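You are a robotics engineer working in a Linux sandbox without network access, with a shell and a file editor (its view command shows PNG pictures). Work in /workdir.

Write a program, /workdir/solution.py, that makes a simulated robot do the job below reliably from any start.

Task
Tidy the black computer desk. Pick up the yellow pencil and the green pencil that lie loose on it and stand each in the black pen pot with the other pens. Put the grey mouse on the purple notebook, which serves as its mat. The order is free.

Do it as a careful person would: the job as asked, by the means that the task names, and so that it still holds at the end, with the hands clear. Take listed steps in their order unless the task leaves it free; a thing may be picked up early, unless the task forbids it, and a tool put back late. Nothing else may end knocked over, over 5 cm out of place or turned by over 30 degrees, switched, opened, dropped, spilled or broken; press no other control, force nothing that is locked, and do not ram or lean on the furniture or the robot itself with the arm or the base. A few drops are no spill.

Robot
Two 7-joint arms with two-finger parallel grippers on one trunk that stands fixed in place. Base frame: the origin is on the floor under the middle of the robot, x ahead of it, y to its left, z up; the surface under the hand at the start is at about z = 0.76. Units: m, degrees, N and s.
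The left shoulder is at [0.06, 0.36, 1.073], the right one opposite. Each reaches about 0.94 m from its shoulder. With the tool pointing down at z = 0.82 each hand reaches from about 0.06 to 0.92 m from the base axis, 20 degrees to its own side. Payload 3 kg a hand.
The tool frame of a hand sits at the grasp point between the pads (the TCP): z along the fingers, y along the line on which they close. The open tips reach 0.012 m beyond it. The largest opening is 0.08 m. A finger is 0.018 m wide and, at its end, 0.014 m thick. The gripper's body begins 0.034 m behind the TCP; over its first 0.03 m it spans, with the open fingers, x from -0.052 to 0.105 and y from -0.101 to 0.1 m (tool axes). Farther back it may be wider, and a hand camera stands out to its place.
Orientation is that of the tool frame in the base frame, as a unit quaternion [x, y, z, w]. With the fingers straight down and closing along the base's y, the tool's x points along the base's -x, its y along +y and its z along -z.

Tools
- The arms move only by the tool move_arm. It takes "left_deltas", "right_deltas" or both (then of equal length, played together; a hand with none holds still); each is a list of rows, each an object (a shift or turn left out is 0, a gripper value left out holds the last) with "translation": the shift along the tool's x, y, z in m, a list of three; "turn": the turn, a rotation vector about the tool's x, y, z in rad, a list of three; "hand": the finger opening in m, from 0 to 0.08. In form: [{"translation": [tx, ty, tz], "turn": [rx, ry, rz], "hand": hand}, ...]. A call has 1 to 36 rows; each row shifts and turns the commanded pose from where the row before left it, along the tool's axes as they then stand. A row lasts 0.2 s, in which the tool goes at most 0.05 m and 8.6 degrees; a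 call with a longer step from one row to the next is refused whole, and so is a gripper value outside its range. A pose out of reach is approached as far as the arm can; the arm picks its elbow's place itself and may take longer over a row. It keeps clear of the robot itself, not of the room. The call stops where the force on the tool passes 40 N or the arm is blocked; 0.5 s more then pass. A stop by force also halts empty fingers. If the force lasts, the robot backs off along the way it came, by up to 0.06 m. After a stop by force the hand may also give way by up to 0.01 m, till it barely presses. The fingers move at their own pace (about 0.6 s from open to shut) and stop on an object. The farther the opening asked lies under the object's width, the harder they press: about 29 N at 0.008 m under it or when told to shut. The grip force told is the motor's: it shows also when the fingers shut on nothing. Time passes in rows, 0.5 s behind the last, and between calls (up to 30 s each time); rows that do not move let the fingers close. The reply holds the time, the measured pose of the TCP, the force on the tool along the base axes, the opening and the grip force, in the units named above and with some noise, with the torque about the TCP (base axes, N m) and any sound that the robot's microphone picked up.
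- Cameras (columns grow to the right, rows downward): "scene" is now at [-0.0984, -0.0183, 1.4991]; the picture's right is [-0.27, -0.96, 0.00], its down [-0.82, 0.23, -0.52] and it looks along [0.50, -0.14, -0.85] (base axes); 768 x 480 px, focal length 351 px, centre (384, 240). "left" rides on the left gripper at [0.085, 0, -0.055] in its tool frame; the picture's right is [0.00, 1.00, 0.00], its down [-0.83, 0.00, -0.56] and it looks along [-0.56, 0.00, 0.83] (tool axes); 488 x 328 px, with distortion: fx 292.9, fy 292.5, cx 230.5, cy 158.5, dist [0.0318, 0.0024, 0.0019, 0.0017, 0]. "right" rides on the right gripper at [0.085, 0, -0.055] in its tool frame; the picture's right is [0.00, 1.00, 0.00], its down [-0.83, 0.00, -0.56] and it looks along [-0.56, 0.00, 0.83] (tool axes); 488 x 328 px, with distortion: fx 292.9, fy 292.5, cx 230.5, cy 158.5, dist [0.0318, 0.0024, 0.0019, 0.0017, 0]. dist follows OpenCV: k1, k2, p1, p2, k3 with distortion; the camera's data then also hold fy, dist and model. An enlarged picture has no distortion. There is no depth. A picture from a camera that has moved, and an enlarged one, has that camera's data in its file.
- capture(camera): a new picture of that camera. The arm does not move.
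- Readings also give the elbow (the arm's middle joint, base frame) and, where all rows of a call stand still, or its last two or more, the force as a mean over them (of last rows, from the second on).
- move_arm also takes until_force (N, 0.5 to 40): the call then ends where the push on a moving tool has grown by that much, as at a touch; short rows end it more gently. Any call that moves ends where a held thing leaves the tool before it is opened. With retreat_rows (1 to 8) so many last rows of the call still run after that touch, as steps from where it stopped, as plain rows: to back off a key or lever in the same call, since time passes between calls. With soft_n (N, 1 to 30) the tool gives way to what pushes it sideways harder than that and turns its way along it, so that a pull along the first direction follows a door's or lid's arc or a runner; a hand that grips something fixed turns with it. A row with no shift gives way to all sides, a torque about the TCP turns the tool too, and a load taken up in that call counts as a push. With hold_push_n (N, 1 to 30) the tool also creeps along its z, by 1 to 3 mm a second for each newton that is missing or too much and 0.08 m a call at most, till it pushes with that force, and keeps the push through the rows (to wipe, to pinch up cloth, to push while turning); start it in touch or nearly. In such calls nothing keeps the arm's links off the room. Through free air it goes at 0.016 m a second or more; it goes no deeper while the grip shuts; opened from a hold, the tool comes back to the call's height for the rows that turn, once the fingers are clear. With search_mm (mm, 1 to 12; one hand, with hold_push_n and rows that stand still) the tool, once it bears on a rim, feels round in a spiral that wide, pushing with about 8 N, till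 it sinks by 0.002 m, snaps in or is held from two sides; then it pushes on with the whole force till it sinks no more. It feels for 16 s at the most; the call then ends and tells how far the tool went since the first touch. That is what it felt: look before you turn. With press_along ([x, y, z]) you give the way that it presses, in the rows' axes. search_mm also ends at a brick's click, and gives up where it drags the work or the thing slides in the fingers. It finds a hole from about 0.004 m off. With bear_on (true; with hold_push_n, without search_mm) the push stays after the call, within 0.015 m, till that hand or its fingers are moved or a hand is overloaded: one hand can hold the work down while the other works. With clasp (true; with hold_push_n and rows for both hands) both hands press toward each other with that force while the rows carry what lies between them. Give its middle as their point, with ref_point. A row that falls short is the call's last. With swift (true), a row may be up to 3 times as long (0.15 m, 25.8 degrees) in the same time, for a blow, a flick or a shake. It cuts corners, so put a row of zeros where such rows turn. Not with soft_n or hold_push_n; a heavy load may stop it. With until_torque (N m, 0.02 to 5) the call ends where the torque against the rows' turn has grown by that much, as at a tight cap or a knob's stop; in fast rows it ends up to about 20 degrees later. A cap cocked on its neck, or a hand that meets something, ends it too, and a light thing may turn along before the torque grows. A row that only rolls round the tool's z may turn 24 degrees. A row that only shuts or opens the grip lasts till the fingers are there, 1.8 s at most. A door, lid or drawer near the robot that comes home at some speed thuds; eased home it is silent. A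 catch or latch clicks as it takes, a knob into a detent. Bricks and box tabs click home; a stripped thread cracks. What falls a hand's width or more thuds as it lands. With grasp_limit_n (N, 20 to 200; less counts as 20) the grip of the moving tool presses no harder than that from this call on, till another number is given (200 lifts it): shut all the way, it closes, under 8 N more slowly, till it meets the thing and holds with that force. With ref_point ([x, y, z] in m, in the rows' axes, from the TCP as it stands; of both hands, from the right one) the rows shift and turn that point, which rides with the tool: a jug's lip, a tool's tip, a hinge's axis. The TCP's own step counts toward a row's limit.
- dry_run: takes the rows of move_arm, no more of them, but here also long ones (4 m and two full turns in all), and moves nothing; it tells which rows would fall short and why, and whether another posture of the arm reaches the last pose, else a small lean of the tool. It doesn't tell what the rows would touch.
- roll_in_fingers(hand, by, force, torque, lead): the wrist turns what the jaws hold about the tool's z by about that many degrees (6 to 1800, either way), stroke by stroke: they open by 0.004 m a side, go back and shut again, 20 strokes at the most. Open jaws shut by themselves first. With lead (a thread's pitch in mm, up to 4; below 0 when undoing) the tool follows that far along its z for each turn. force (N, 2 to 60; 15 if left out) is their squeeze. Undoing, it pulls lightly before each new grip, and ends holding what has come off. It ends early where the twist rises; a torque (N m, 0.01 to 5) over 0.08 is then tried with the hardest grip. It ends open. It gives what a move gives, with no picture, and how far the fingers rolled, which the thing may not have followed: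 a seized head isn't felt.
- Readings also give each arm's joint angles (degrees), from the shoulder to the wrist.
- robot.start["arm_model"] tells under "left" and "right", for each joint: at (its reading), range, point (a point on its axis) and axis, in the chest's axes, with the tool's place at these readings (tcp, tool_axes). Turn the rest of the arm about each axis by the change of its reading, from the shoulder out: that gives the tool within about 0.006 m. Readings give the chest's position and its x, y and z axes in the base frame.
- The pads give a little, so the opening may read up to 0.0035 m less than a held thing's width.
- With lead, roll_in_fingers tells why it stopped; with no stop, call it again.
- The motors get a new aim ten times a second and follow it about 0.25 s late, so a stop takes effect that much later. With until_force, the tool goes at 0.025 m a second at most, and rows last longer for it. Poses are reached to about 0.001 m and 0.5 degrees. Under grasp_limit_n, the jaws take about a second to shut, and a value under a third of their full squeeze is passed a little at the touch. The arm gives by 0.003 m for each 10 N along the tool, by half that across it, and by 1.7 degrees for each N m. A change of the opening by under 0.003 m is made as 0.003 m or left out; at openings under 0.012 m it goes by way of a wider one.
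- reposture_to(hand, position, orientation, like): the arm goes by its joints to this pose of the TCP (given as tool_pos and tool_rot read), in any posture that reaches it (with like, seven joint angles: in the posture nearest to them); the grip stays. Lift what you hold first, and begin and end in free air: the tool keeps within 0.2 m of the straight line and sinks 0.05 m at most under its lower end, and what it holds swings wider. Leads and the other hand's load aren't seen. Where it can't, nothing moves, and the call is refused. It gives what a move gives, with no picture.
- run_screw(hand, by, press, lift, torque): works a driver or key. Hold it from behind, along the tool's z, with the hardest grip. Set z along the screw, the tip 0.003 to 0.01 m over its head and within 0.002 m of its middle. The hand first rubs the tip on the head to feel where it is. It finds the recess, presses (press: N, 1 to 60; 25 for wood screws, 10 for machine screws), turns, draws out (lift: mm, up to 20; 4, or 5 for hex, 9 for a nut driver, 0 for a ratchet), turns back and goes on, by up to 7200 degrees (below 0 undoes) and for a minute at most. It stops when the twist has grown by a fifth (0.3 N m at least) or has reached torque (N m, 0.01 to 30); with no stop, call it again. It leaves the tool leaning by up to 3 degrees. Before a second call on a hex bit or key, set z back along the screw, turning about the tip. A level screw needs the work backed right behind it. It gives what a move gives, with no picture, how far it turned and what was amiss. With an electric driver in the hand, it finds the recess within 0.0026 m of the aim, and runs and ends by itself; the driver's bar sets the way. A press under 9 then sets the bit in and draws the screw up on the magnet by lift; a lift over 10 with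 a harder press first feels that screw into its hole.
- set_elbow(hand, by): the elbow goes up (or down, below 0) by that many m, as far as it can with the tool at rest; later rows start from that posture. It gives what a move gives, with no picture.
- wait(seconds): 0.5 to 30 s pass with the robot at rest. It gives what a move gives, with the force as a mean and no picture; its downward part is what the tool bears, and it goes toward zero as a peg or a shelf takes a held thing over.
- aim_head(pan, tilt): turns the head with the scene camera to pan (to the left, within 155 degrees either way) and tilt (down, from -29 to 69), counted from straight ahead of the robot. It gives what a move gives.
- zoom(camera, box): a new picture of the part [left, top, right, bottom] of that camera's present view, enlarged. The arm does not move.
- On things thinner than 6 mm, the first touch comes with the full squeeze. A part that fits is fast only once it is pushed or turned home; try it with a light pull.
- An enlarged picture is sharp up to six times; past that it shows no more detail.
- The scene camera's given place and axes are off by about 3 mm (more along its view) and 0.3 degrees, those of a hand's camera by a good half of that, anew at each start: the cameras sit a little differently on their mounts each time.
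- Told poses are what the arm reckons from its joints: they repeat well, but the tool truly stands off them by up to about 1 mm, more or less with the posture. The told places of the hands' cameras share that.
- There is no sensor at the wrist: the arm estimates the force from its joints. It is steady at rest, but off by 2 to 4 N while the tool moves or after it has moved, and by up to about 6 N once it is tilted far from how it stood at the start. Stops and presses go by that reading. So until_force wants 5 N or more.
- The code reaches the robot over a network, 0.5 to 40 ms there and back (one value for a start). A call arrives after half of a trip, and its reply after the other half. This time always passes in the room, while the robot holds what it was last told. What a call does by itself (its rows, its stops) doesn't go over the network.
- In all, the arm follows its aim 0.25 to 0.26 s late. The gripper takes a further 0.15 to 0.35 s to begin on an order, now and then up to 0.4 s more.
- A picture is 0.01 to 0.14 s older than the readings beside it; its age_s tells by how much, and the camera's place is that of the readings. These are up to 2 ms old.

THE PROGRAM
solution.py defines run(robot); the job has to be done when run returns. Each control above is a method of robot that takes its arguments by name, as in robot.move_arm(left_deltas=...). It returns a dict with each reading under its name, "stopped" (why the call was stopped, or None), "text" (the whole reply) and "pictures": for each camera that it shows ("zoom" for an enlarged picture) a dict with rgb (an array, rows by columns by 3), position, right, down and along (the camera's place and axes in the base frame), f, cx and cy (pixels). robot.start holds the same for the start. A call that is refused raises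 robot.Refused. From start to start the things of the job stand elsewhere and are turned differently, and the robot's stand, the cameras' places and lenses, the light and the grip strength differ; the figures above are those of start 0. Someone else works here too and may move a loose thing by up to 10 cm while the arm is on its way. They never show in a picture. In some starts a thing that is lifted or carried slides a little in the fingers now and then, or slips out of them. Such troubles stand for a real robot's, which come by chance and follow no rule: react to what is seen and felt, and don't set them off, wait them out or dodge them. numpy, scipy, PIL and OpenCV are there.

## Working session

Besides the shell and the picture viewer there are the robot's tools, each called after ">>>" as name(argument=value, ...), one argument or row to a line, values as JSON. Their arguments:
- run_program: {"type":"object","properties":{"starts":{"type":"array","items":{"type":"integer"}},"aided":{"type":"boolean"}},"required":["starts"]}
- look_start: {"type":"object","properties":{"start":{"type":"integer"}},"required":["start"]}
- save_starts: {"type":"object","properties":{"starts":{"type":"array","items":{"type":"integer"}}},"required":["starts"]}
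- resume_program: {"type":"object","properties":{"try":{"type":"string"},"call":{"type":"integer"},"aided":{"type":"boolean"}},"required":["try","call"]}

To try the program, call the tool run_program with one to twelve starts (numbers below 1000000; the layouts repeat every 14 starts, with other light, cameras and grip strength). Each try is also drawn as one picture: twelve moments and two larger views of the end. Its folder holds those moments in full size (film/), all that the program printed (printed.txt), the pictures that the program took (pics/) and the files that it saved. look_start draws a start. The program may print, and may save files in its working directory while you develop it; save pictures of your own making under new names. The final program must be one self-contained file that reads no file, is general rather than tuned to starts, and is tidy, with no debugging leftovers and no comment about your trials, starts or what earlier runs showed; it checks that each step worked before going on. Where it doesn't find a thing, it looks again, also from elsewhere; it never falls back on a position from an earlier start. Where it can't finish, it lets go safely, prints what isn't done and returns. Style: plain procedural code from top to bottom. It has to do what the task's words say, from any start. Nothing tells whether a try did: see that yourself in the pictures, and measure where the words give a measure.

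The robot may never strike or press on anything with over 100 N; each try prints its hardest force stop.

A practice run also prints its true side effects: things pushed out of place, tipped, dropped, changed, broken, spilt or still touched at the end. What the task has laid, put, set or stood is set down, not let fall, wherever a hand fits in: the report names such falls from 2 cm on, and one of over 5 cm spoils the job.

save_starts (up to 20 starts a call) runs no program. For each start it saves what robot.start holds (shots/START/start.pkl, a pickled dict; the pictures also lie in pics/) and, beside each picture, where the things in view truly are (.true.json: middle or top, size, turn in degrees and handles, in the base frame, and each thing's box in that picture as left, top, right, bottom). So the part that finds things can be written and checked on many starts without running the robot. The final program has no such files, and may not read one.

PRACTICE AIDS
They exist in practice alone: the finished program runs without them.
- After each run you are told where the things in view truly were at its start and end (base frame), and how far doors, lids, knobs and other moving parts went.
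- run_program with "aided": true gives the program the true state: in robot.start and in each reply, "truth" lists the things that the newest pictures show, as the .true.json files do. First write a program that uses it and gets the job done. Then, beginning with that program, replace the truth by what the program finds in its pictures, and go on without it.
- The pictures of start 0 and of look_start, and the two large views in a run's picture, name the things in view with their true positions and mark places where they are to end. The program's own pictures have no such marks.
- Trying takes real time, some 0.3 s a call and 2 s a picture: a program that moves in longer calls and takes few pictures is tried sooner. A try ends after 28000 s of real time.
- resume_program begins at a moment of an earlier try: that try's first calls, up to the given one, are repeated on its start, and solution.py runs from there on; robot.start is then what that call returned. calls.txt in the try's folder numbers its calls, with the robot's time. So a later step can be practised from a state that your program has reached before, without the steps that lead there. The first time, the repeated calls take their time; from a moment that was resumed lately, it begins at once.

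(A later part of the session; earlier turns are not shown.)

```bash
cd /workdir/dev; cat p8_mouse.py p9_run.py
```

```text
# ---------------------------------------------------------------- the mouse

def mouse_grasps(grips=FIRM_GRIPS, onward=0):
    """Chains for grasps across the mouse, each with a further cost for the way on from it."""
    mouse = world["mouse"]
    yaw, along, tilt = grid(*grips).T
    rotations = turn(UP, mouse["yaw"] + yaw) @ turn([0, 1, 0], tilt) @ FINGERS_DOWN
    points = hand_points(WIDE_OPEN)
    hanging = np.max(-rotations[:, 2] @ points[points[:, 2] < -0.03].T, 1)
    height = np.maximum(0.017 + 0.003 * (np.abs(tilt) + mouse.get("askew", 0)), hanging + 0.004)
    places, back = out_of(mouse, np.c_[along, 0 * along, height]), -0.06 * rotations[..., 2]
    chains = stack(places, rotations, None, [back + 0.05 * UP, back])[:2]
    gap = np.minimum(hand_gap(*chains, points, ("mouse",)).min(1), height - hanging - 0.005)
    fits = hand_distance(places, rotations, WIDE_OPEN, out_of(mouse, mouse_shell())).min(1) > 0.002
    bites = np.abs(along + 0.004) + 0.06 * np.abs(np.sin(yaw)) < 0.045
    costs = 2 * np.abs(tilt) + 60 * np.abs(along + 0.012) + 5 * np.abs(np.sin(yaw)) + 5 * shortfall(gap, 0.015)
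    return *chains, np.where(fits & bites & (gap > -0.002), costs + onward, np.inf)


def mouse_load(side, place, rotation):
    """The load that a hand has once it shuts on the mouse at this pose."""
    mouse = world["mouse"]
    axes = rotation.T @ turn(UP, mouse["yaw"]) @ turn([1, 0, 0], RIGHTING_ROLL * mouse.get("askew", 0))
    return {"name": "mouse", "side": side, "width": SIZE["mouse"][1], "axes": axes, "up": axes[:, 2],
            "points": (out_of(mouse, mouse_shell()[::2]) - place) @ rotation, "foot": (mouse["at"] - place) @ rotation}


def pick_mouse(robot, side, onward):
    """Pick the mouse up, after a last look from close by. Returns the load, or None."""
    set_fingers(robot, side, WIDE_OPEN)
    doubted = []
    for _ in range(4):
        if not locate(robot, side, "mouse"):
            return None
        places, rotations, _ = chains = mouse_grasps(onward=onward)
        grasp = go_to(robot, side, chains, skip=("mouse",))
        if grasp is None:
            return None
        place, rotation = places[grasp, -1], rotations[grasp, -1]
        glide(robot, side, [(places[grasp, 1], rotation)], 0.015)
        if mouse_still_there(capture(robot, side)) or any(norm(middle_of("mouse") - at) < 0.008 for at in doubted):
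            glide(robot, side, [(place, rotation)], 0.005, until_force=8)
            log("down", (1000 * (tool(side)[0] - place)).round())  #DBG
            if norm(tool(side)[0] - place) < 0.008:
                load = mouse_load(side, *tool(side))
                return load if take_up(robot, side, load, WIDE_OPEN) else None
        doubted.append(middle_of("mouse"))
        glide(robot, side, [(places[grasp, 1], rotation), (places[grasp, 0], rotation)])
    return None


def drawings(side):
    """Chains that pinch whatever the fingers can get of the mouse, and draw it over the desk into the open."""
    mouse, skip = world["mouse"], ("mouse",)
    shifts, shares = disc(0.16, 0.02), np.linspace(0.25, 1, 4)[:, None]
    passing = out_of(mouse, mouse_shell()) + (shares * shifts[:, None])[:, :, None]
    ends = mouse["at"] + shifts
    costs = 20 * shortfall(thing_gap(ends + 0.1 * UP, skip), 0.13) + 5 * shortfall(thing_gap(passing, skip).min((1, 2)), 0.008)
    costs += 10 * norm(shifts) + reach_cost(side, ends) + 100 * ~on_desk(passing[:, -1], -0.015).all(1)
    places, rotations, grips = mouse_grasps(ANY_GRIPS)
    grip, way = grid(np.argsort(grips)[:150], np.argsort(costs)[:16]).T
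    places = np.concatenate([places[grip], places[grip, -1:] + shares * shifts[way, None] + 0.001 * UP], 1)
    rotations = np.repeat(rotations[grip, :1], places.shape[1], 1)
    gap = hand_gap(places[:, 3:], rotations[:, 3:], hand_points(WIDE_OPEN), skip).min(1)
    costs = grips[grip] + costs[way] + 3 * shortfall(gap, 0.015) + rng.uniform(0, 1, len(grips))[grip]
    return places, rotations, np.where(gap > 0, costs, np.inf)


def draw_out(robot):
    """Draw the mouse out from where no firm grip fits round it."""
    side = min(nearest_side(middle_of("mouse")), key=lambda arm: least_cost(arm, drawings(arm), ("mouse", "other arm")))
    log("draw out", side)  #DBG
    set_fingers(robot, side, WIDE_OPEN)
    if not locate(robot, side, "mouse"):
        return
    places, rotations, _ = chains = drawings(side)
    way = go_to(robot, side, chains, skip=("mouse",))
    if way is None:
        return
    (above, before, place), end, rotation = places[way, :3], places[way, -1], rotations[way, 0]
    if not glide(robot, side, [(before, rotation)], 0.005, until_force=8):
        glide(robot, side, [(place, rotation)], 0.005, until_force=8)
        load = mouse_load(side, *tool(side))
        set_fingers(robot, side, 0)
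        log("pinch", (1000 * (tool(side)[0] - place)).round(), now[side + "_width"], into(world["mouse"], place).round(3), rotation.round(2).tolist(), (end - place).round(3))  #DBG
        if holds(side, load):
            shift(robot, side, end - place, 0.005, until_force=12)
            inhand(load); log("drawn", (1000 * (tool(side)[0] - end)).round(), now[side + "_force"])  #DBG
            note_left(load)
        set_fingers(robot, side, WIDE_OPEN)
        shift(robot, side, before - place, 0.01)
    shift(robot, side, above - before, 0.01)


def margins(poses):
    """How far the mouse lies inside the notebook's edges, at these poses in the notebook's frame."""
    return -box_distance(posed(poses, mouse_shell())[..., :2], SIZE["notebook"][:2] / 2).max(-1)


def on_notebook(load):
    """Placings that leave the mouse wholly on the notebook, best in its middle."""
    notebook = world["notebook"]
    poses = grid(np.linspace(-0.06, 0.06, 7), np.linspace(-0.036, 0.036, 5), np.arange(18) * np.pi / 9)
    poses = poses[margins(poses) > 0.006]
    feet = out_of(notebook, np.c_[poses[:, :2], np.full(len(poses), SIZE["notebook"][2])])
    costs = 50 * norm(poses[:, :2]) + 3 * shortfall(margins(poses), 0.04) + 20 * shortfall(margins(poses), 0.012)
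    return placings(load, feet, notebook["yaw"] + poses[:, 2], costs, ("notebook",))


def put_on_notebook(robot, load):
    """Carry the mouse over the notebook, see that this is still there, and set the mouse down. Returns whether it did."""
    for _ in range(3):
        if go_to(robot, load["side"], on_notebook(load), load, ("mouse", "notebook")) is None:
            break
        before = world["notebook"]
        pictures = capture(robot, load["side"], load), enlarge(robot, "scene", surroundings(before["at"], 0.24), load)
        world["notebook"] = find_notebook(*pictures, guess=before)
        inhand(load); seen("notebook", world["notebook"])  #DBG
        if world["notebook"] is before:
            set_down(robot, load)
            return True
    return False


def mouse_plan(surcharge):
    """The arm to take the mouse up, each grasp's further cost, the cost of a second trip, and the best arm for that."""
    places, rotations, _ = chains = mouse_grasps()
    skip = ("mouse", "other arm")
    _, along, tilt = grid(*FIRM_GRIPS).T
    ends = [on_notebook(mouse_load(None, place, rotation)) for place, rotation in zip(places[:, -1], rotations[:, -1])]
    puts = {side: [postures_for(side, end, skip + ("notebook",))[:40] for end in ends] for side in SIDES}
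    trip = surcharge + 6 * tilt ** 2 + 60 * np.abs(along - along[0])
    relay, finisher = min((np.min(trip + [ways[0][0] if ways else 100 for ways in puts[side]]), side) for side in SIDES)
    plans = []
    for side in SIDES:
        onward = np.full(len(places), float(relay))
        for _, grasp, q in postures_for(side, chains, skip)[::-1]:
            onward[grasp] = min([relay] + [cost + np.abs(goal - q).max() / 80 for cost, _, goal in puts[side][grasp]])
        plans.append((least_cost(side, mouse_grasps(onward=onward), skip), side, onward))
    log("mouse plan", [(round(p[0], 1), p[1], p[2].min().round(1)) for p in plans], round(relay, 1), finisher)  #DBG
    return *min(plans)[1:], relay, finisher


def tidy_mouse(robot, tries):
    """One try at putting the mouse on the notebook or, the more readily in early tries, within easier reach of it."""
    if not all(thing in world or search(robot, thing) for thing in ("mouse", "notebook")):
        return
    rest_both(robot)
    if not any(postures_for(side, mouse_grasps(), ("mouse", "other arm")) for side in SIDES):
        draw_out(robot)
        return
    side, onward, relay, finisher = mouse_plan(4 + tries)
    if onward.min() < relay and not locate(robot, side, "notebook"):
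        return
    load = pick_mouse(robot, side, onward)
    if not load:
        return
    if least_cost(side, on_notebook(load), ("mouse", "notebook")) < relay + 2 and put_on_notebook(robot, load):
        picture = locate(robot, side, "mouse")
        if picture and (notice(picture, "notebook") or locate(robot, side, "notebook")):
            world["mouse"] = (find_mouse(picture) or world["mouse"]) | {"checked": True}
    elif holds(side, load):
        lay_aside(robot, load, finisher, "notebook")
    else:
        note_left(load)


def on_mat():
    """Whether the mouse has been seen lying flat and wholly on the notebook."""
    if not world.get("mouse", {}).get("checked") or world["mouse"].get("askew"):
        return False
    mouse, notebook = world["mouse"], world["notebook"]
    return margins(np.r_[into(notebook, mouse["at"])[:2], mouse["yaw"] - notebook["yaw"]]) > 0.002


# ---------------------------------------------------------------- the job

def run(robot):
    now.update({key: value for key, value in robot.start.items() if key != "pictures"})
    learn_arms(robot.start)
    if not survey(robot):
        print("Nothing is done: the desk was not found.")
        return
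    for lap in range(3):
        for name in sorted(2 * PENCILS, reverse=True):
            if not in_pot(name):
                log("=== try", name)  #DBG
                tidy_pencil(robot, name)
        for tries in range(3 * lap, 3 * lap + 3):
            if not on_mat():
                log("=== try mouse")  #DBG
                tidy_mouse(robot, tries)
    rest_both(robot)
    left = [f"the {name} is not in the pot" for name in PENCILS if not in_pot(name)]
    left += [] if on_mat() else ["the mouse does not lie flat on the notebook"]
    print("Not done: " + "; ".join(left) + "." if left else "All done.")
```

```bash
cd /workdir/dev; cat p0_head.py p2_move.py p5_look.py
```

```text
"""Tidy the desk: stand two pencils in the pen pot and put the mouse on the notebook."""
import cv2
import numpy as np
from scipy import ndimage, optimize
from scipy.spatial.transform import Rotation

SIDES = ("left", "right")
UP = np.array([0.0, 0.0, 1.0])
FINGERS_DOWN = np.diag([-1.0, 1.0, -1.0])

# Sizes of the furniture and of the things (m).
DESK_Z = 0.76
DESK_SIZE = np.array([0.56, 0.84])
SCREEN_ON_DESK = np.array([0.083, -0.12])     # from the desk's middle: to its back, to its left
SCREEN_WIDTH, SCREEN_BOTTOM, SCREEN_TOP = 0.442, DESK_Z + 0.065, DESK_Z + 0.344
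SIZE = {"keyboard": np.array([0.135, 0.44, 0.026]),
        "notebook": np.array([0.21, 0.155, 0.013]),
        "mouse": np.array([0.112, 0.063, 0.038])}
# The mouse as a stack of rings: share of its length, share of its width, shift to its front, height, fall to its front.
MOUSE_RINGS = ((0.95, 0.75, 0.0, 0.002, 0.03), (1.02, 1.0, 0.0, 0.0155, 0.06),
               (0.82, 0.86, 0.001, 0.028, 0.07), (0.45, 0.4, -0.01, 0.036, 0.05))
# Grips on the mouse: the hand's turn, its place along the mouse and its tilt.
FIRM_GRIPS = ([0, np.pi], [-0.012, -0.024, 0.002, 0.016], np.radians([0, -10, 10, -20, 20, -30, 30, 45]))
ANY_GRIPS = (np.radians(np.r_[-24:25:8, 156:205:8]), np.linspace(-0.048, 0.04, 12), np.radians([-33, 0, 25, 45, 52, 57]))
RIGHTING_ROLL = np.radians(9)                 # rolled back this far, a mouse that lay askew settles flat
PENCILS = ("yellow pencil", "green pencil")
PENCIL_LENGTH, PENCIL_RADIUS, PENCIL_TOP = 0.175, 0.004, 0.0065
PAINT = np.array([0.024, 0.160])              # where a pencil's paint begins and ends, from the eraser
POT_RADIUS, POT_BORE, POT_FLOOR, POT_RIM = 0.04, 0.036, DESK_Z + 0.004, DESK_Z + 0.098
# What may stand in the pot, by colour: length, radius, the share of the length where the colour begins, the top's colour.
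STICKS = {"white": (0.135, 0.01, 0.35, "red"), "blue": (0.141, 0.0055, 0.25, "silver"),
          "red": (0.141, 0.0055, 0.25, "silver"), "black": (0.141, 0.0055, 0.25, "silver"),
          **{name: (PENCIL_LENGTH, PENCIL_RADIUS, 0.2, None) for name in PENCILS}}

ELBOW_FOLD = 168                              # degrees; folded farther, the arm comes too near itself

# The hand, in tool axes.
CAMERA_AT = np.array([0.085, 0.0, -0.055])
CAMERA_AXES = np.array([[0.0, 1.0, 0.0], [-0.827, 0.0, -0.563], [-0.563, 0.0, 0.827]])
FINGERTIP, FINGER_HALF_WIDTH = 0.012, 0.009
WIDE_OPEN, PENCIL_OPENING = 0.08, 0.018
HAND_BOXES = np.array([[[-0.021, -0.101, -0.065], [0.021, 0.101, -0.034]],
                       [[-0.031, -0.103, -0.100], [0.031, 0.103, -0.065]],
                       [[-0.055, -0.018, -0.085], [-0.031, 0.018, -0.044]],
                       [[0.074, -0.016, -0.086], [0.108, 0.016, -0.053]],
                       [[0.031, -0.008, -0.108], [0.074, 0.008, -0.074]]])
WRIST_BALLS = np.array([[0, 0, -0.245, 0.055], [0, 0, -0.19, 0.06], [0, 0, -0.135, 0.05],
                        [0, 0.055, -0.125, 0.035], [0, -0.055, -0.125, 0.035]])
HAND_BALLS = np.array([[0, 0.06, -0.06, 0.05], [0, -0.06, -0.06, 0.05], [0, 0, -0.02, 0.05], [0.08, 0, -0.07, 0.035]])

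rng = np.random.default_rng(0)
arms = {}       # each arm's joint model
now = {}        # the robot's latest readings
mounts = {}     # how far each hand's camera sits from its told place, in its own axes
world = {}      # what has been seen, by name


# ---------------------------------------------------------------- geometry

def norm(v):
    return np.linalg.norm(v, axis=-1)


def unit(v):
    v = np.asarray(v, float)
    return v / np.maximum(norm(v), 1e-9)[..., None]


def heading(yaw):
    """Level unit vectors at these angles (rad)."""
    yaw = np.asarray(yaw, float)
    return np.stack([np.cos(yaw), np.sin(yaw), np.zeros_like(yaw)], -1)


def yaw_of(v):
    return np.arctan2(v[..., 1], v[..., 0])


def turn(axis, angle):
    """Rotation matrices about these axes by these angles (rad)."""
    vectors = unit(axis) * np.asarray(angle, float)[..., None]
    return Rotation.from_rotvec(vectors.reshape(-1, 3)).as_matrix().reshape(vectors.shape + (3,))


def swing(a, b):
    """The shortest rotations that take the unit vectors a to b."""
    axis = np.cross(a, b)
    return turn(axis, np.arctan2(norm(axis), np.sum(a * b, -1)))


def apply(rotation, v):
    return (rotation @ np.asarray(v, float)[..., None])[..., 0]


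def grid(*values):
    """Every combination of these values, one to a row."""
    return np.stack(np.meshgrid(*values, indexing="ij"), -1).reshape(-1, len(values))


def into(frame, points):
    """Base-frame points in the axes of a thing that has a place and a yaw."""
    return (points - frame["at"]) @ turn(UP, frame["yaw"])


def out_of(frame, points):
    return frame["at"] + points @ turn(UP, frame["yaw"]).T


def box_distance(points, half):
    """Signed distance of points from a box that is centred on their origin."""
    over = np.abs(points) - half
    outside = np.maximum(over, 0)
    return np.sqrt(np.einsum("...i,...i", outside, outside)) + np.minimum(over.max(-1), 0)


def segment_distance(points, a, b):
    along = np.clip(np.sum((points - a) * (b - a), -1) / np.sum((b - a) ** 2, -1), 0, 1)
    return norm(points - a - along[..., None] * (b - a))


def box_points(low, high, spacing):
    """Points on the faces of a box."""
    points = grid(*[np.linspace(a, b, int(np.ceil((b - a) / spacing)) + 1) for a, b in zip(low, high)])
    return points[np.any(np.isclose(points, low) | np.isclose(points, high), 1)]


def ramp(value, low, high):
    return np.clip((value - low) / (high - low), 0, 1)


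def shortfall(value, wanted):
    """0 where the value is as large as wanted, growing to 1 where it is nil."""
    return np.maximum(1 - value / wanted, 0) ** 2


# ---------------------------------------------------------------- moving

def call(action, **arguments):
    """Run one of the robot's controls and note its readings."""
    reply = action(**arguments)
    now.update({key: value for key, value in reply.items() if key != "pictures"})
    if reply.get("stopped") and ("until_force" not in arguments or "40" in reply["stopped"]): log("STOP", action.__name__, reply["stopped"][:150], [tool(s)[0].round(3) for s in SIDES])  #DBG
    return reply


def glide(robot, side, poses, step=0.02, **options):
    """Move the tool in straight lines through these poses. Returns why it stopped early, or None."""
    place, rotation = tool(side)
    rows = []
    for next_place, next_rotation in poses:
        twist = Rotation.from_matrix(rotation.T @ next_rotation).as_rotvec()
        count = int(np.ceil(max(norm(next_place - place) / step, norm(twist) / min(6 * step, 0.13), 1e-6)))
        for i in range(count):
            axes = rotation @ Rotation.from_rotvec(twist * i / count).as_matrix()
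            rows.append({"translation": ((next_place - place) @ axes / count).tolist(),
                         "turn": (twist / count).tolist()})
        place, rotation = next_place, next_rotation
    for first in range(0, len(rows), 36):
        stopped = call(robot.move_arm, **{side + "_deltas": rows[first:first + 36]}, **options)["stopped"]
        if stopped:
            return stopped
    return None


def shift(robot, side, offset, step=0.02, **options):
    place, rotation = tool(side)
    return glide(robot, side, [(place + offset, rotation)], step, **options)


def set_fingers(robot, side, opening):
    """Open or shut the fingers; once more if a stop has halted them."""
    for _ in range(2):
        if not call(robot.move_arm, **{side + "_deltas": [{"hand": float(opening)}, {}, {}]})["stopped"]:
            break


def follow(robot, side, path, load=None):
    """Go through these postures. False where the arm refuses, is stopped, loses its load or ends up otherwise."""
    for q in path:
        place, rotation = forward(side, q[None])[:2]
        try:
            reply = call(robot.reposture_to, hand=side, position=place[0].tolist(), like=q.tolist(),
                         orientation=Rotation.from_matrix(rotation[0]).as_quat().tolist())
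        except robot.Refused as refusal:
            log("refused", q.round(), refusal)  #DBG
            return False
        if reply["stopped"]:
            call(robot.wait, seconds=1.5)
        elbows = forward(side, np.array([q, joints(side)]))[2][:, 3]
        if reply["stopped"] or norm(elbows[0] - elbows[1]) > 0.06 or np.abs(joints(side) - q)[3:].max() > 25:
            log("follow off", q.round(), joints(side), reply["stopped"])  #DBG
            return False
        if load and not holds(side, load):
            log("lost", load["name"], tool(side)[0].round(3))  #DBG
            return False
    return True


def holds(side, load):
    return now[side + "_width"] > 0.4 * load["width"]


def go_to(robot, side, chains, load=None, skip=()):
    """Bring the tool to the first pose of the best chain that can be run. Returns that chain's number, or None."""
    goals = []
    for way in postures_for(side, chains, skip):
        if len(goals) < 6 and all(np.abs(way[2] - other[2]).max() > 25 for other in goals):
            goals.append(way)
    while goals and (not load or holds(side, load)):
        plans = []
        for number, (cost, _, goal) in enumerate(goals):
            plan = None if plans and (not load or cost + 1 > min(plans)[0]) else plan_path(side, goal, load)
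            if plan:
                plans.append((cost + plan[0], number, plan[1]))
        log("path", side, [(round(p[0], 1), p[1], len(p[2])) for p in plans])  #DBG
        if not plans:
            break
        _, number, path = min(plans)
        chain = goals.pop(number)[1]
        if follow(robot, side, path, load):
            return chain
    return None


def rest_pose(side, bearing):
    place = shoulder(side) + 0.33 * heading(bearing) + [0, 0, 0.19]
    return place, turn(UP, bearing) @ FINGERS_DOWN


def draw_back(robot, side):
    """Before anything is known of the room: draw the hand up and back along its own arm."""
    glide(robot, side, [(rest_pose(side, arms[side]["home"])[0], tool(side)[1])], 0.04)


def rest(robot, side):
    """Fold the arm up by its own shoulder, out of the head camera's view and the other arm's way."""
    bearings = np.r_[np.sign(shoulder(side)[1]) * np.array([0.15, -0.2, 0.6]), arms[side]["home"]]
    places, rotations = (np.array(part) for part in zip(*[rest_pose(side, bearing) for bearing in bearings]))
    place, rotation = tool(side)
    if np.any((norm(places - place) < 0.02) & (np.abs(rotations - rotation).max((1, 2)) < 0.1)):
        return True
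    return go_to(robot, side, (places[:, None], rotations[:, None], np.arange(4.0))) is not None


def rest_both(robot):
    for side in SIDES:
        rest(robot, side)


def make_room(robot, side):
    return rest(robot, SIDES[side == "left"])


def touch_down(robot, side, place, rotation):
    """Go slowly to a pose, ending at a light touch. Returns by how much the tool fell short."""
    for force in (6, 9):
        stopped = glide(robot, side, [(place, rotation)], 0.001, until_force=force)
        log("touch", force, stopped and stopped[:130], (1000 * (tool(side)[0] - place)).round(1), now[side + "_force"])  #DBG
        if not stopped or norm(tool(side)[0] - place) < 0.006:
            break
    return norm(tool(side)[0] - place)


def stack(places, rotations, costs, offsets):
    """Chains that come to each pose by way of these offsets from it."""
    places = np.stack([places + offset for offset in offsets] + [places], 1)
    return places, np.repeat(rotations[:, None], places.shape[1], 1), costs


# ---------------------------------------------------------------- looking

def camera_now(robot, camera):
    """A camera's data as it stands, without taking a picture."""
    data = dict(robot.start["pictures"][camera])
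    if camera == "scene":
        return now.get("scene", data)
    place, rotation = tool(camera)
    data["position"] = place + rotation @ CAMERA_AT
    data["right"], data["down"], data["along"] = CAMERA_AXES @ rotation.T
    return data


def corrected(robot, picture, camera, load):
    """The picture, prepared: brightened if its camera is a dark one, and with that camera where it has been found to sit."""
    keep(camera, picture)  #DBG
    gain = np.clip(220 / np.percentile(robot.start["pictures"][camera]["rgb"].max(2) + 1.0, 98), 1, 4)
    position = picture["position"] + mounts.get(camera, np.zeros(3)) @ camera_axes(picture)
    return prepare(dict(picture, rgb=np.minimum(gain * picture["rgb"], 255), position=position), load)


def capture(robot, camera, load=None):
    picture = call(robot.capture, camera=camera)["pictures"][camera]
    if camera == "scene":
        now["scene"] = picture
    return corrected(robot, picture, camera, load)


def enlarge(robot, camera, points, load=None):
    """An enlarged picture of the part of a camera's view that holds these points."""
    data = camera_now(robot, camera)
    full = np.array(data["rgb"].shape[1::-1])
    pixels = np.clip(project(data, points), 0, full)
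    size = full * np.clip(np.max(np.ptp(pixels, axis=0) / full), 1 / 6, 0.98)
    corner = np.clip((pixels.min(0) + pixels.max(0) - size) / 2, 0, full - size)
    box = np.r_[corner, corner + size].astype(int).tolist()
    return corrected(robot, call(robot.zoom, camera=camera, box=box)["pictures"]["zoom"], camera, load)


def surroundings(place, reach, height=0.0):
    """Points round a place on the desk, from the desk's top up to a height."""
    ring = place * [1, 1, 0] + reach * heading(np.arange(8) * np.pi / 4)
    return np.vstack([ring + DESK_Z * UP, ring + (DESK_Z + height) * UP])


def hidden(eyes, target):
    """Whether the monitor stands between these eyes and the target."""
    if "desk" not in world:
        return np.zeros(eyes.shape[:-1], bool)
    frame, half = solids()[0]
    sight = target + np.linspace(0.05, 1, 40)[:, None] * (eyes[..., None, :] - target)
    return box_distance(into(frame, sight), half).min(-1) < 0.012


def view_poses(target, eyes, costs, load):
    """One-pose chains that put a hand's camera at one of these places, looking at the target."""
    costs = np.where(hidden(eyes, target), np.inf, costs)
    rolls = np.arange(12) * np.pi / 6
    along = np.repeat(unit(target - eyes), len(rolls), 0)
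    right = apply(swing(-UP, along), heading(np.tile(rolls, len(eyes))))
    rotations = np.stack([right, np.cross(along, right), along], -1) @ CAMERA_AXES
    places = np.repeat(eyes, len(rolls), 0) - rotations @ CAMERA_AT
    gap = hand_gap(places, rotations, hand_points(WIDE_OPEN, load), names(load))
    costs = np.repeat(costs, len(rolls)) + 3 * shortfall(gap, 0.06) + 0.6 * (1 + rotations[:, 2, 2])
    return places[:, None], rotations[:, None], np.where(gap > 0.02, costs, np.inf)


def eyes_around(target, distances, leans, bearings):
    """Places above a target, and each one's distance, lean from upright and bearing."""
    choice = grid(distances, leans, bearings)
    lean = choice[:, 1:2]
    return target + choice[:, :1] * (np.sin(lean) * heading(choice[:, 2]) + np.cos(lean) * UP), choice


def look_down(robot, side, target, distance, load=None):
    """Bring a hand's camera above the target. False where it cannot get there."""
    eyes, choice = eyes_around(target, distance * np.array([1, 1.25, 1.6]), [0.05, 0.3, 0.55, 0.8], np.arange(8) * np.pi / 4)
    costs = 2.5 * choice[:, 1] + choice[:, 0] / distance
    return go_to(robot, side, view_poses(target, eyes, costs, load), load) is not None


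def look_aslant(robot, side, target, distance, lean, before, load=None):
    """Bring a hand's camera to a view of the target at about that lean, unlike the views from the places before."""
    eyes, choice = eyes_around(target, distance * np.array([1, 1.2]), lean * np.array([0.7, 1, 1.3]), np.arange(18) * np.pi / 9)
    apart = np.min([norm(unit(eyes - target) - unit(eye - target)) for eye in before], 0)
    costs = 3 * np.abs(choice[:, 1] - lean) + choice[:, 0] / distance + 10 * shortfall(apart, 0.7)
    return go_to(robot, side, view_poses(target, eyes, np.where(apart > 0.25, costs, np.inf), load), load) is not None


def face(robot, target):
    """Turn the head to a place."""
    sight = target - camera_now(robot, "scene")["position"]
    tilt = np.degrees(np.arctan2(-sight[2], norm(sight[:2])))
    call(robot.aim_head, pan=float(np.clip(np.degrees(yaw_of(sight)), -150, 150)), tilt=float(np.clip(tilt, 0, 68)))
    return capture(robot, "scene")


def nearest_side(place):
    return sorted(SIDES, key=lambda side: norm(shoulder(side) - place))
```

```bash
cd /workdir/dev; cat p6_survey.py p6b_carry.py dbg.py dbg_run.py ev.sh
```

```text
# ---------------------------------------------------------------- the survey

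def middle_of(name):
    return world[name]["ends"].mean(0) if name in PENCILS else world[name]["at"]


def notice(picture, name):
    """Look for a thing in a picture and note where it is. Returns whether it was seen."""
    if name in PENCILS:
        paint = find_paint(picture, name)
        found = None if paint is None else as_pencil(paint)
    elif name == "pot":
        rough = spot_pot(picture)
        centre = None if rough is None else find_pot(picture, rough, 0.08)
        found = None if centre is None else {"at": centre}
    else:
        found = {"mouse": find_mouse, "notebook": find_notebook, "keyboard": find_keyboard}[name](picture)
    if found:
        world[name] = found
    seen(name, found)  #DBG
    return bool(found)


def search(robot, name, load=None):
    """Look all over the desk for a thing, from above with the hands."""
    last = middle_of(name) if name in world else world["desk"]["at"]
    spots = out_of(world["desk"], grid([-0.1], [-0.28, 0, 0.28], [0]))
    for spot in spots[np.argsort(norm(spots - last))]:
        for side in [load["side"]] if load else nearest_side(spot):
            if make_room(robot, side) and look_down(robot, side, spot, 0.42, load):
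                if notice(capture(robot, side, load), name):
                    return True
                break
    return False


def desk_views(robot):
    """Pictures that may show the screen: by the head as it stands and turned about, then by a hand from high up."""
    picture = capture(robot, "scene")
    yield picture
    for turned in (0.6, -0.6, 1.2, -1.2):
        yield face(robot, 0.7 * heading(yaw_of(picture["along"]) + turned) + 0.9 * UP)
    spot = world["gaze"]["at"]
    side = nearest_side(spot)[0]
    for turned in (-1, 1, -2, 2, 0):
        outward = heading(yaw_of(spot - shoulder(side)) + turned)
        eyes = spot + np.outer([0.24, 0.18, 0.12], outward) + 0.68 * UP
        if go_to(robot, side, view_poses(spot - 0.1 * outward + 0.1 * UP, eyes, np.arange(3.0), None)) is not None:
            yield capture(robot, side)


def find_the_desk(robot):
    view = robot.start["pictures"]["scene"]
    world["gaze"] = {"at": at_height(view, np.add(view["position"], view["along"]), DESK_Z)}
    for side in SIDES:
        draw_back(robot, side)
    for picture in desk_views(robot):
        desk = find_desk(picture)
        if desk:
            world["desk"] = desk
            return True
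    return False


def measure_keyboard(robot):
    """See the keyboard from nearer than the head can, and take the head's error out of its place and the desk's."""
    rough = world["keyboard"]
    for side in nearest_side(rough["at"]):
        if make_room(robot, side) and look_down(robot, side, rough["at"], 0.42):
            world["keyboard"] = find_keyboard(capture(robot, side), rough) or rough
            world["desk"]["at"] += world["keyboard"]["at"] - rough["at"]
            seen("keyboard", rough); seen("keyboard", world["keyboard"]); log("screen", out_of(world["desk"], np.r_[SCREEN_ON_DESK, 0]).round(3))  #DBG
            return


def survey(robot):
    """Find the desk and the things on it."""
    if not find_the_desk(robot):
        return False
    rest_both(robot)
    picture = face(robot, world["desk"]["at"])
    world["desk"] = find_desk(picture) or world["desk"]
    picture = prepare(picture)
    for name in SIZE:
        notice(picture, name)
    for y in (-0.2, 0.2):
        half = enlarge(robot, "scene", out_of(world["desk"], grid([-0.3, 0.3], [y - 0.25, y + 0.25], [0])))
        for name in ("pot", "mouse") + PENCILS:
            if name not in world:
                notice(half, name)
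    for name in ("pot", "keyboard", "notebook", "mouse") + PENCILS:
        if name not in world:
            search(robot, name)
    if "keyboard" in world:
        measure_keyboard(robot)
    return True


def locate(robot, side, name, load=None):
    """Look closely at a thing where it was last seen, then from elsewhere and farther round. Returns the picture, or None."""
    blind = []
    for distance in (0.28, 0.42, 0.28, 0.28, None, 0.28, 0.28):
        before = middle_of(name)
        if distance is None:
            if not search(robot, name, load) or not make_room(robot, side):
                break
            continue
        aslant = distance < 0.3 and blind and look_aslant(robot, side, before, distance, 0.4, blind, load)
        if aslant or look_down(robot, side, before, distance, load):
            picture = capture(robot, side, load)
            if not notice(picture, name):
                blind.append(picture["position"])
            elif distance < 0.3 and norm(middle_of(name) - before) < 0.08:
                return picture
    return None


def study_pot(robot, side, load=None):
    """Look at the pot from several sides, and note where it is and how everything stands in it."""
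    pictures, centres = [], []
    for _ in range(6):
        target = world["pot"]["at"] + 0.11 * UP
        if pictures:
            there = look_aslant(robot, side, target, 0.27, 0.55, [picture["position"] for picture in pictures], load)
        else:
            there = look_down(robot, side, target, 0.27, load)
        if not there:
            break
        picture = enlarge(robot, side, surroundings(world["pot"]["at"], 0.06, 0.19), load)
        centre = find_pot(picture, world["pot"]["at"], 0.03)
        if centre is None or pictures and norm(centre - centres[0]) > 0.012:
            pictures, centres = [], []
            if not notice(capture(robot, side, load), "pot") and not search(robot, "pot", load):
                break
            continue
        world["pot"]["at"] = centre
        pictures.append(picture)
        centres.append(centre)
        if len(pictures) == 4:
            break
    if len(pictures) < 2:
        return False
    centre, error = reconcile(pictures, centres)
    if side not in mounts:
        mounts[side] = error
    world["pot"] = {"at": centre, "sticks": {}, "side": side}
    pictures = [dict(picture, position=picture["position"] + centre - own) for picture, own in zip(pictures, centres)]
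    for colour in STICKS:
        if colour not in names(load):
            ends, score = fit_stick(pictures, colour, {} if colour in PENCILS else world["pot"]["sticks"])
            seen(colour, {"ends": ends, "score": score})  #DBG
            if score > 0.1:
                world["pot"]["sticks"][colour] = ends
                world.pop(colour, None)
    seen("pot", world["pot"]); log("mount", side, (error * 1000).round(1))  #DBG
    return True


def pot_has_moved(robot, load):
    """Whether the head's camera shows the pot somewhere else than where it was studied."""
    centre = world["pot"]["at"]
    picture = enlarge(robot, "scene", surroundings(centre, 0.12, 0.1), load)
    centres = centre + disc(0.11, 0.003)
    scores = ring_score(picture, centres)
    there = scores[norm(centres - centre) < 0.015].max()
    showing = sample(picture, picture["clear"], surroundings(centre, POT_RADIUS, POT_RIM - DESK_Z)[8:]).mean()
    log("pot check", round(there, 2), round(scores.max(), 2), (1000 * (centres[scores.argmax()] - centre)).round(), "clear", showing)  #DBG
    return there < 0.5 * showing and scores.max() > there + 0.15


# ---------------------------------------------------------------- taking up and setting down

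def take_up(robot, side, load, opening):
    """Shut the fingers and lift a little. Returns whether the load came along; if not, the hand is open and clear."""
    set_fingers(robot, side, 0)
    log("shut", now[side + "_width"], now[side + "_grip_force"])  #DBG
    if abs(now[side + "_width"] - load["width"]) < 0.003 + 0.1 * load["width"]:
        shift(robot, side, 0.02 * UP, 0.005)
        if holds(side, load):
            return True
    log("missed", load["name"], now[side + "_width"])  #DBG
    set_fingers(robot, side, opening)
    shift(robot, side, 0.07 * UP)
    return False


def note_left(load):
    """Note a load as lying right under the hand, where it has been set down or lost."""
    place, rotation = tool(load["side"])
    foot, yaw = place + rotation @ load["foot"], yaw_of(rotation @ load["axes"][:, 0])
    thing = as_thing(np.r_[foot[:2], yaw], floor_at(foot))
    if load["name"] in PENCILS:
        thing = {"ends": thing["at"] + PENCIL_RADIUS * UP + np.outer([-0.5, 0.5], PENCIL_LENGTH * heading(yaw))}
    world[load["name"]] = thing


def placings(load, feet, yaws, costs, skip=()):
    """Chains that set a load down level, with its middle over these places."""
    rotations = turn(UP, yaws) @ load["axes"].T
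    places = feet - rotations @ load["foot"]
    gap = hand_gap(places, rotations, hand_points(load["width"] + 0.017, load), names(load) + skip)
    costs = costs + 4 * shortfall(gap, 0.035) + 20 * shortfall(gap, 0.016)
    return stack(places, rotations, np.where(gap > 0.008, costs, np.inf), [0.03 * UP])


def reach_cost(side, places):
    """How far these places on the desk lie outside an arm's easy reach."""
    reach = norm((places - shoulder(side))[:, :2])
    return 30 * np.maximum(reach - 0.62, 0) + 20 * np.maximum(0.4 - reach, 0)


def on_free_desk(load, side, goal):
    """Placings on the bare desk, where that arm can take the load up again, best near its goal."""
    feet = desk_map(0, 0.025, -0.06).reshape(-1, 3)
    feet = feet[thing_gap(feet, names(load)) > 0.045]
    costs = reach_cost(side, feet) + 4 * norm(feet - goal)
    yaws = np.arange(12) * np.pi / 6
    feet, costs, yaws = np.repeat(feet, len(yaws), 0), np.repeat(costs, len(yaws)), np.tile(yaws, len(feet))
    points = placed(feet, turn(UP, yaws), (load["points"] - load["foot"]) @ load["axes"])
    return placings(load, feet, yaws, np.where(on_desk(points, -0.03).all(1), costs, np.inf))


def set_down(robot, load):
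    """Lower a load from just above its place till it stands, let go and lift the hand off."""
    side = load["side"]
    place, rotation = tool(side)
    foot = place + rotation @ load["foot"]
    place = place - (foot[2] - DESK_Z) * UP
    glide(robot, side, [(place + (floor_at(foot) + 0.018) * UP, rotation)], 0.005, until_force=9)
    for floor in (floor_at(foot), 0):
        if touch_down(robot, side, place + (floor - 0.003) * UP, rotation) > 0.001:
            break
    note_left(load)
    set_fingers(robot, side, min(load["width"] + 0.017, WIDE_OPEN))
    shift(robot, side, 0.07 * UP)


def lay_aside(robot, load, side, goal):
    """Set a load down on the bare desk, for that arm to take on to its goal; failing that, right below."""
    for near in (middle_of(goal), tool(load["side"])[0]):
        if go_to(robot, load["side"], on_free_desk(load, side, near), load, names(load)) is not None:
            break
    if holds(load["side"], load):
        set_down(robot, load)
    else:
        note_left(load)


import pickle, time
KEPT=[]; TAG=['']; LOG=[]
def log(*a):
    LOG.append(' '.join(['[%.0f]'%now.get('time',0)]+[str(x) for x in a]))
def keep(camera,picture):
    KEPT.append({'tag':TAG[0],'camera':camera,'pic':{k:(v if k!='rgb' else cv2.imencode('.png',v)[1]) for k,v in picture.items()},'truth':now.get('truth'),'now':{k:v for k,v in now.items() if k not in('scene','truth','text','arm_model')},'world':pickle.loads(pickle.dumps({k:{a:b for a,b in v.items() if a not in('views',)} for k,v in world.items()}))})
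    log('pic',len(KEPT)-1,camera,TAG[0])
def dump():
    pickle.dump(KEPT,open('kept.pkl','wb')); open('log.txt','w').write('\n'.join(LOG)+'\n')
DBGV={}; TRUE={}
def truths(n):
    for t in now.get('truth',[]): TRUE[t['name'],t.get('id',0) if t['name'] not in('pen','pencil') else tuple(t['box'] if 0 else [0])]=t
    return [t for t in now.get('truth',[]) if t['name'] in n]
def seen(name,f):
    if not f: return log('seen',name,None)
    c=f['ends'].mean(0) if 'ends' in f else f['at']
    tn={'pot':('pen pot',),'mouse':('computer mouse',),'notebook':('notebook',),'keyboard':('keyboard',),'white':('marker pen',)}.get(name,('pencil',) if name in PENCILS else ('pen',))
    T=truths(tn); s=''
    if T:
        t=min(T,key=lambda t:norm(c-t['centre'])); y=f['yaw']-np.pi/2 if 'yaw' in f else yaw_of(f['ends'][1]-f['ends'][0]) if 'ends' in f else 0
        s='err %s yaw %.0f tilt %s'%(((c-t['centre'])*1000).round().astype(int)[:3 if 'ends' in f else 2],(np.degrees(y)-t['yaw']+180)%360-180,t.get('tilt'))
    log('seen',name,c.round(3),round(f.get('score',0),2),s)
def inhand(load):
    T=truths(('pencil',) if load['name'] in PENCILS else ('computer mouse',)); p,R=tool(load['side'])
    if not T: return log('inhand ?',now[load['side']+'_width'])
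    t=min(T,key=lambda t:norm(p-t['centre'])); c=(np.array(t['centre'])-p)@R
    log('inhand',load['name'],'true',(c*1000).round(1),'model',(load['points'].mean(0)*1000).round(1),'w',now[load['side']+'_width'],'tilt',t.get('tilt'),'z',t.get('foot_top_z'))
def in_view(picture, points, border=0):
    pixels = project(picture, points)
    return np.all((pixels >= border) & (pixels <= np.array(picture["rgb"].shape[1::-1]) - 1 - border), -1)


run_job=run
def run(robot):
    import traceback
    try: run_job(robot)
    except Exception: print(traceback.format_exc()[-200:]); log(traceback.format_exc())
    finally: dump()
#!/bin/bash
# ev.sh dirs : only the notable events
for d in "$@"; do echo "## $d"; grep '=== try\|follow off\|refused\|lost\|missed\|None$\|Traceback\|Error\|raised\|STOP\|lowered st\|down st\|nudge' $d/log.txt | grep -v '^.[0-9]\] seen\|follow off.*held thing\|down None\|notebook fit' | sed 's/np.float64//g; s/pencil//; s/stopped (\(.\)[a-z]* hand): the/\1/' | cut -c1-${W:-80} | awk '{t=$1; $1=""; if($0==p){n++} else {if(n)printf " x%d",n+1; n=0; printf "%s%s%s",(/===/?"\n":" "),t,$0} p=$0} END{print ""}'; done
```

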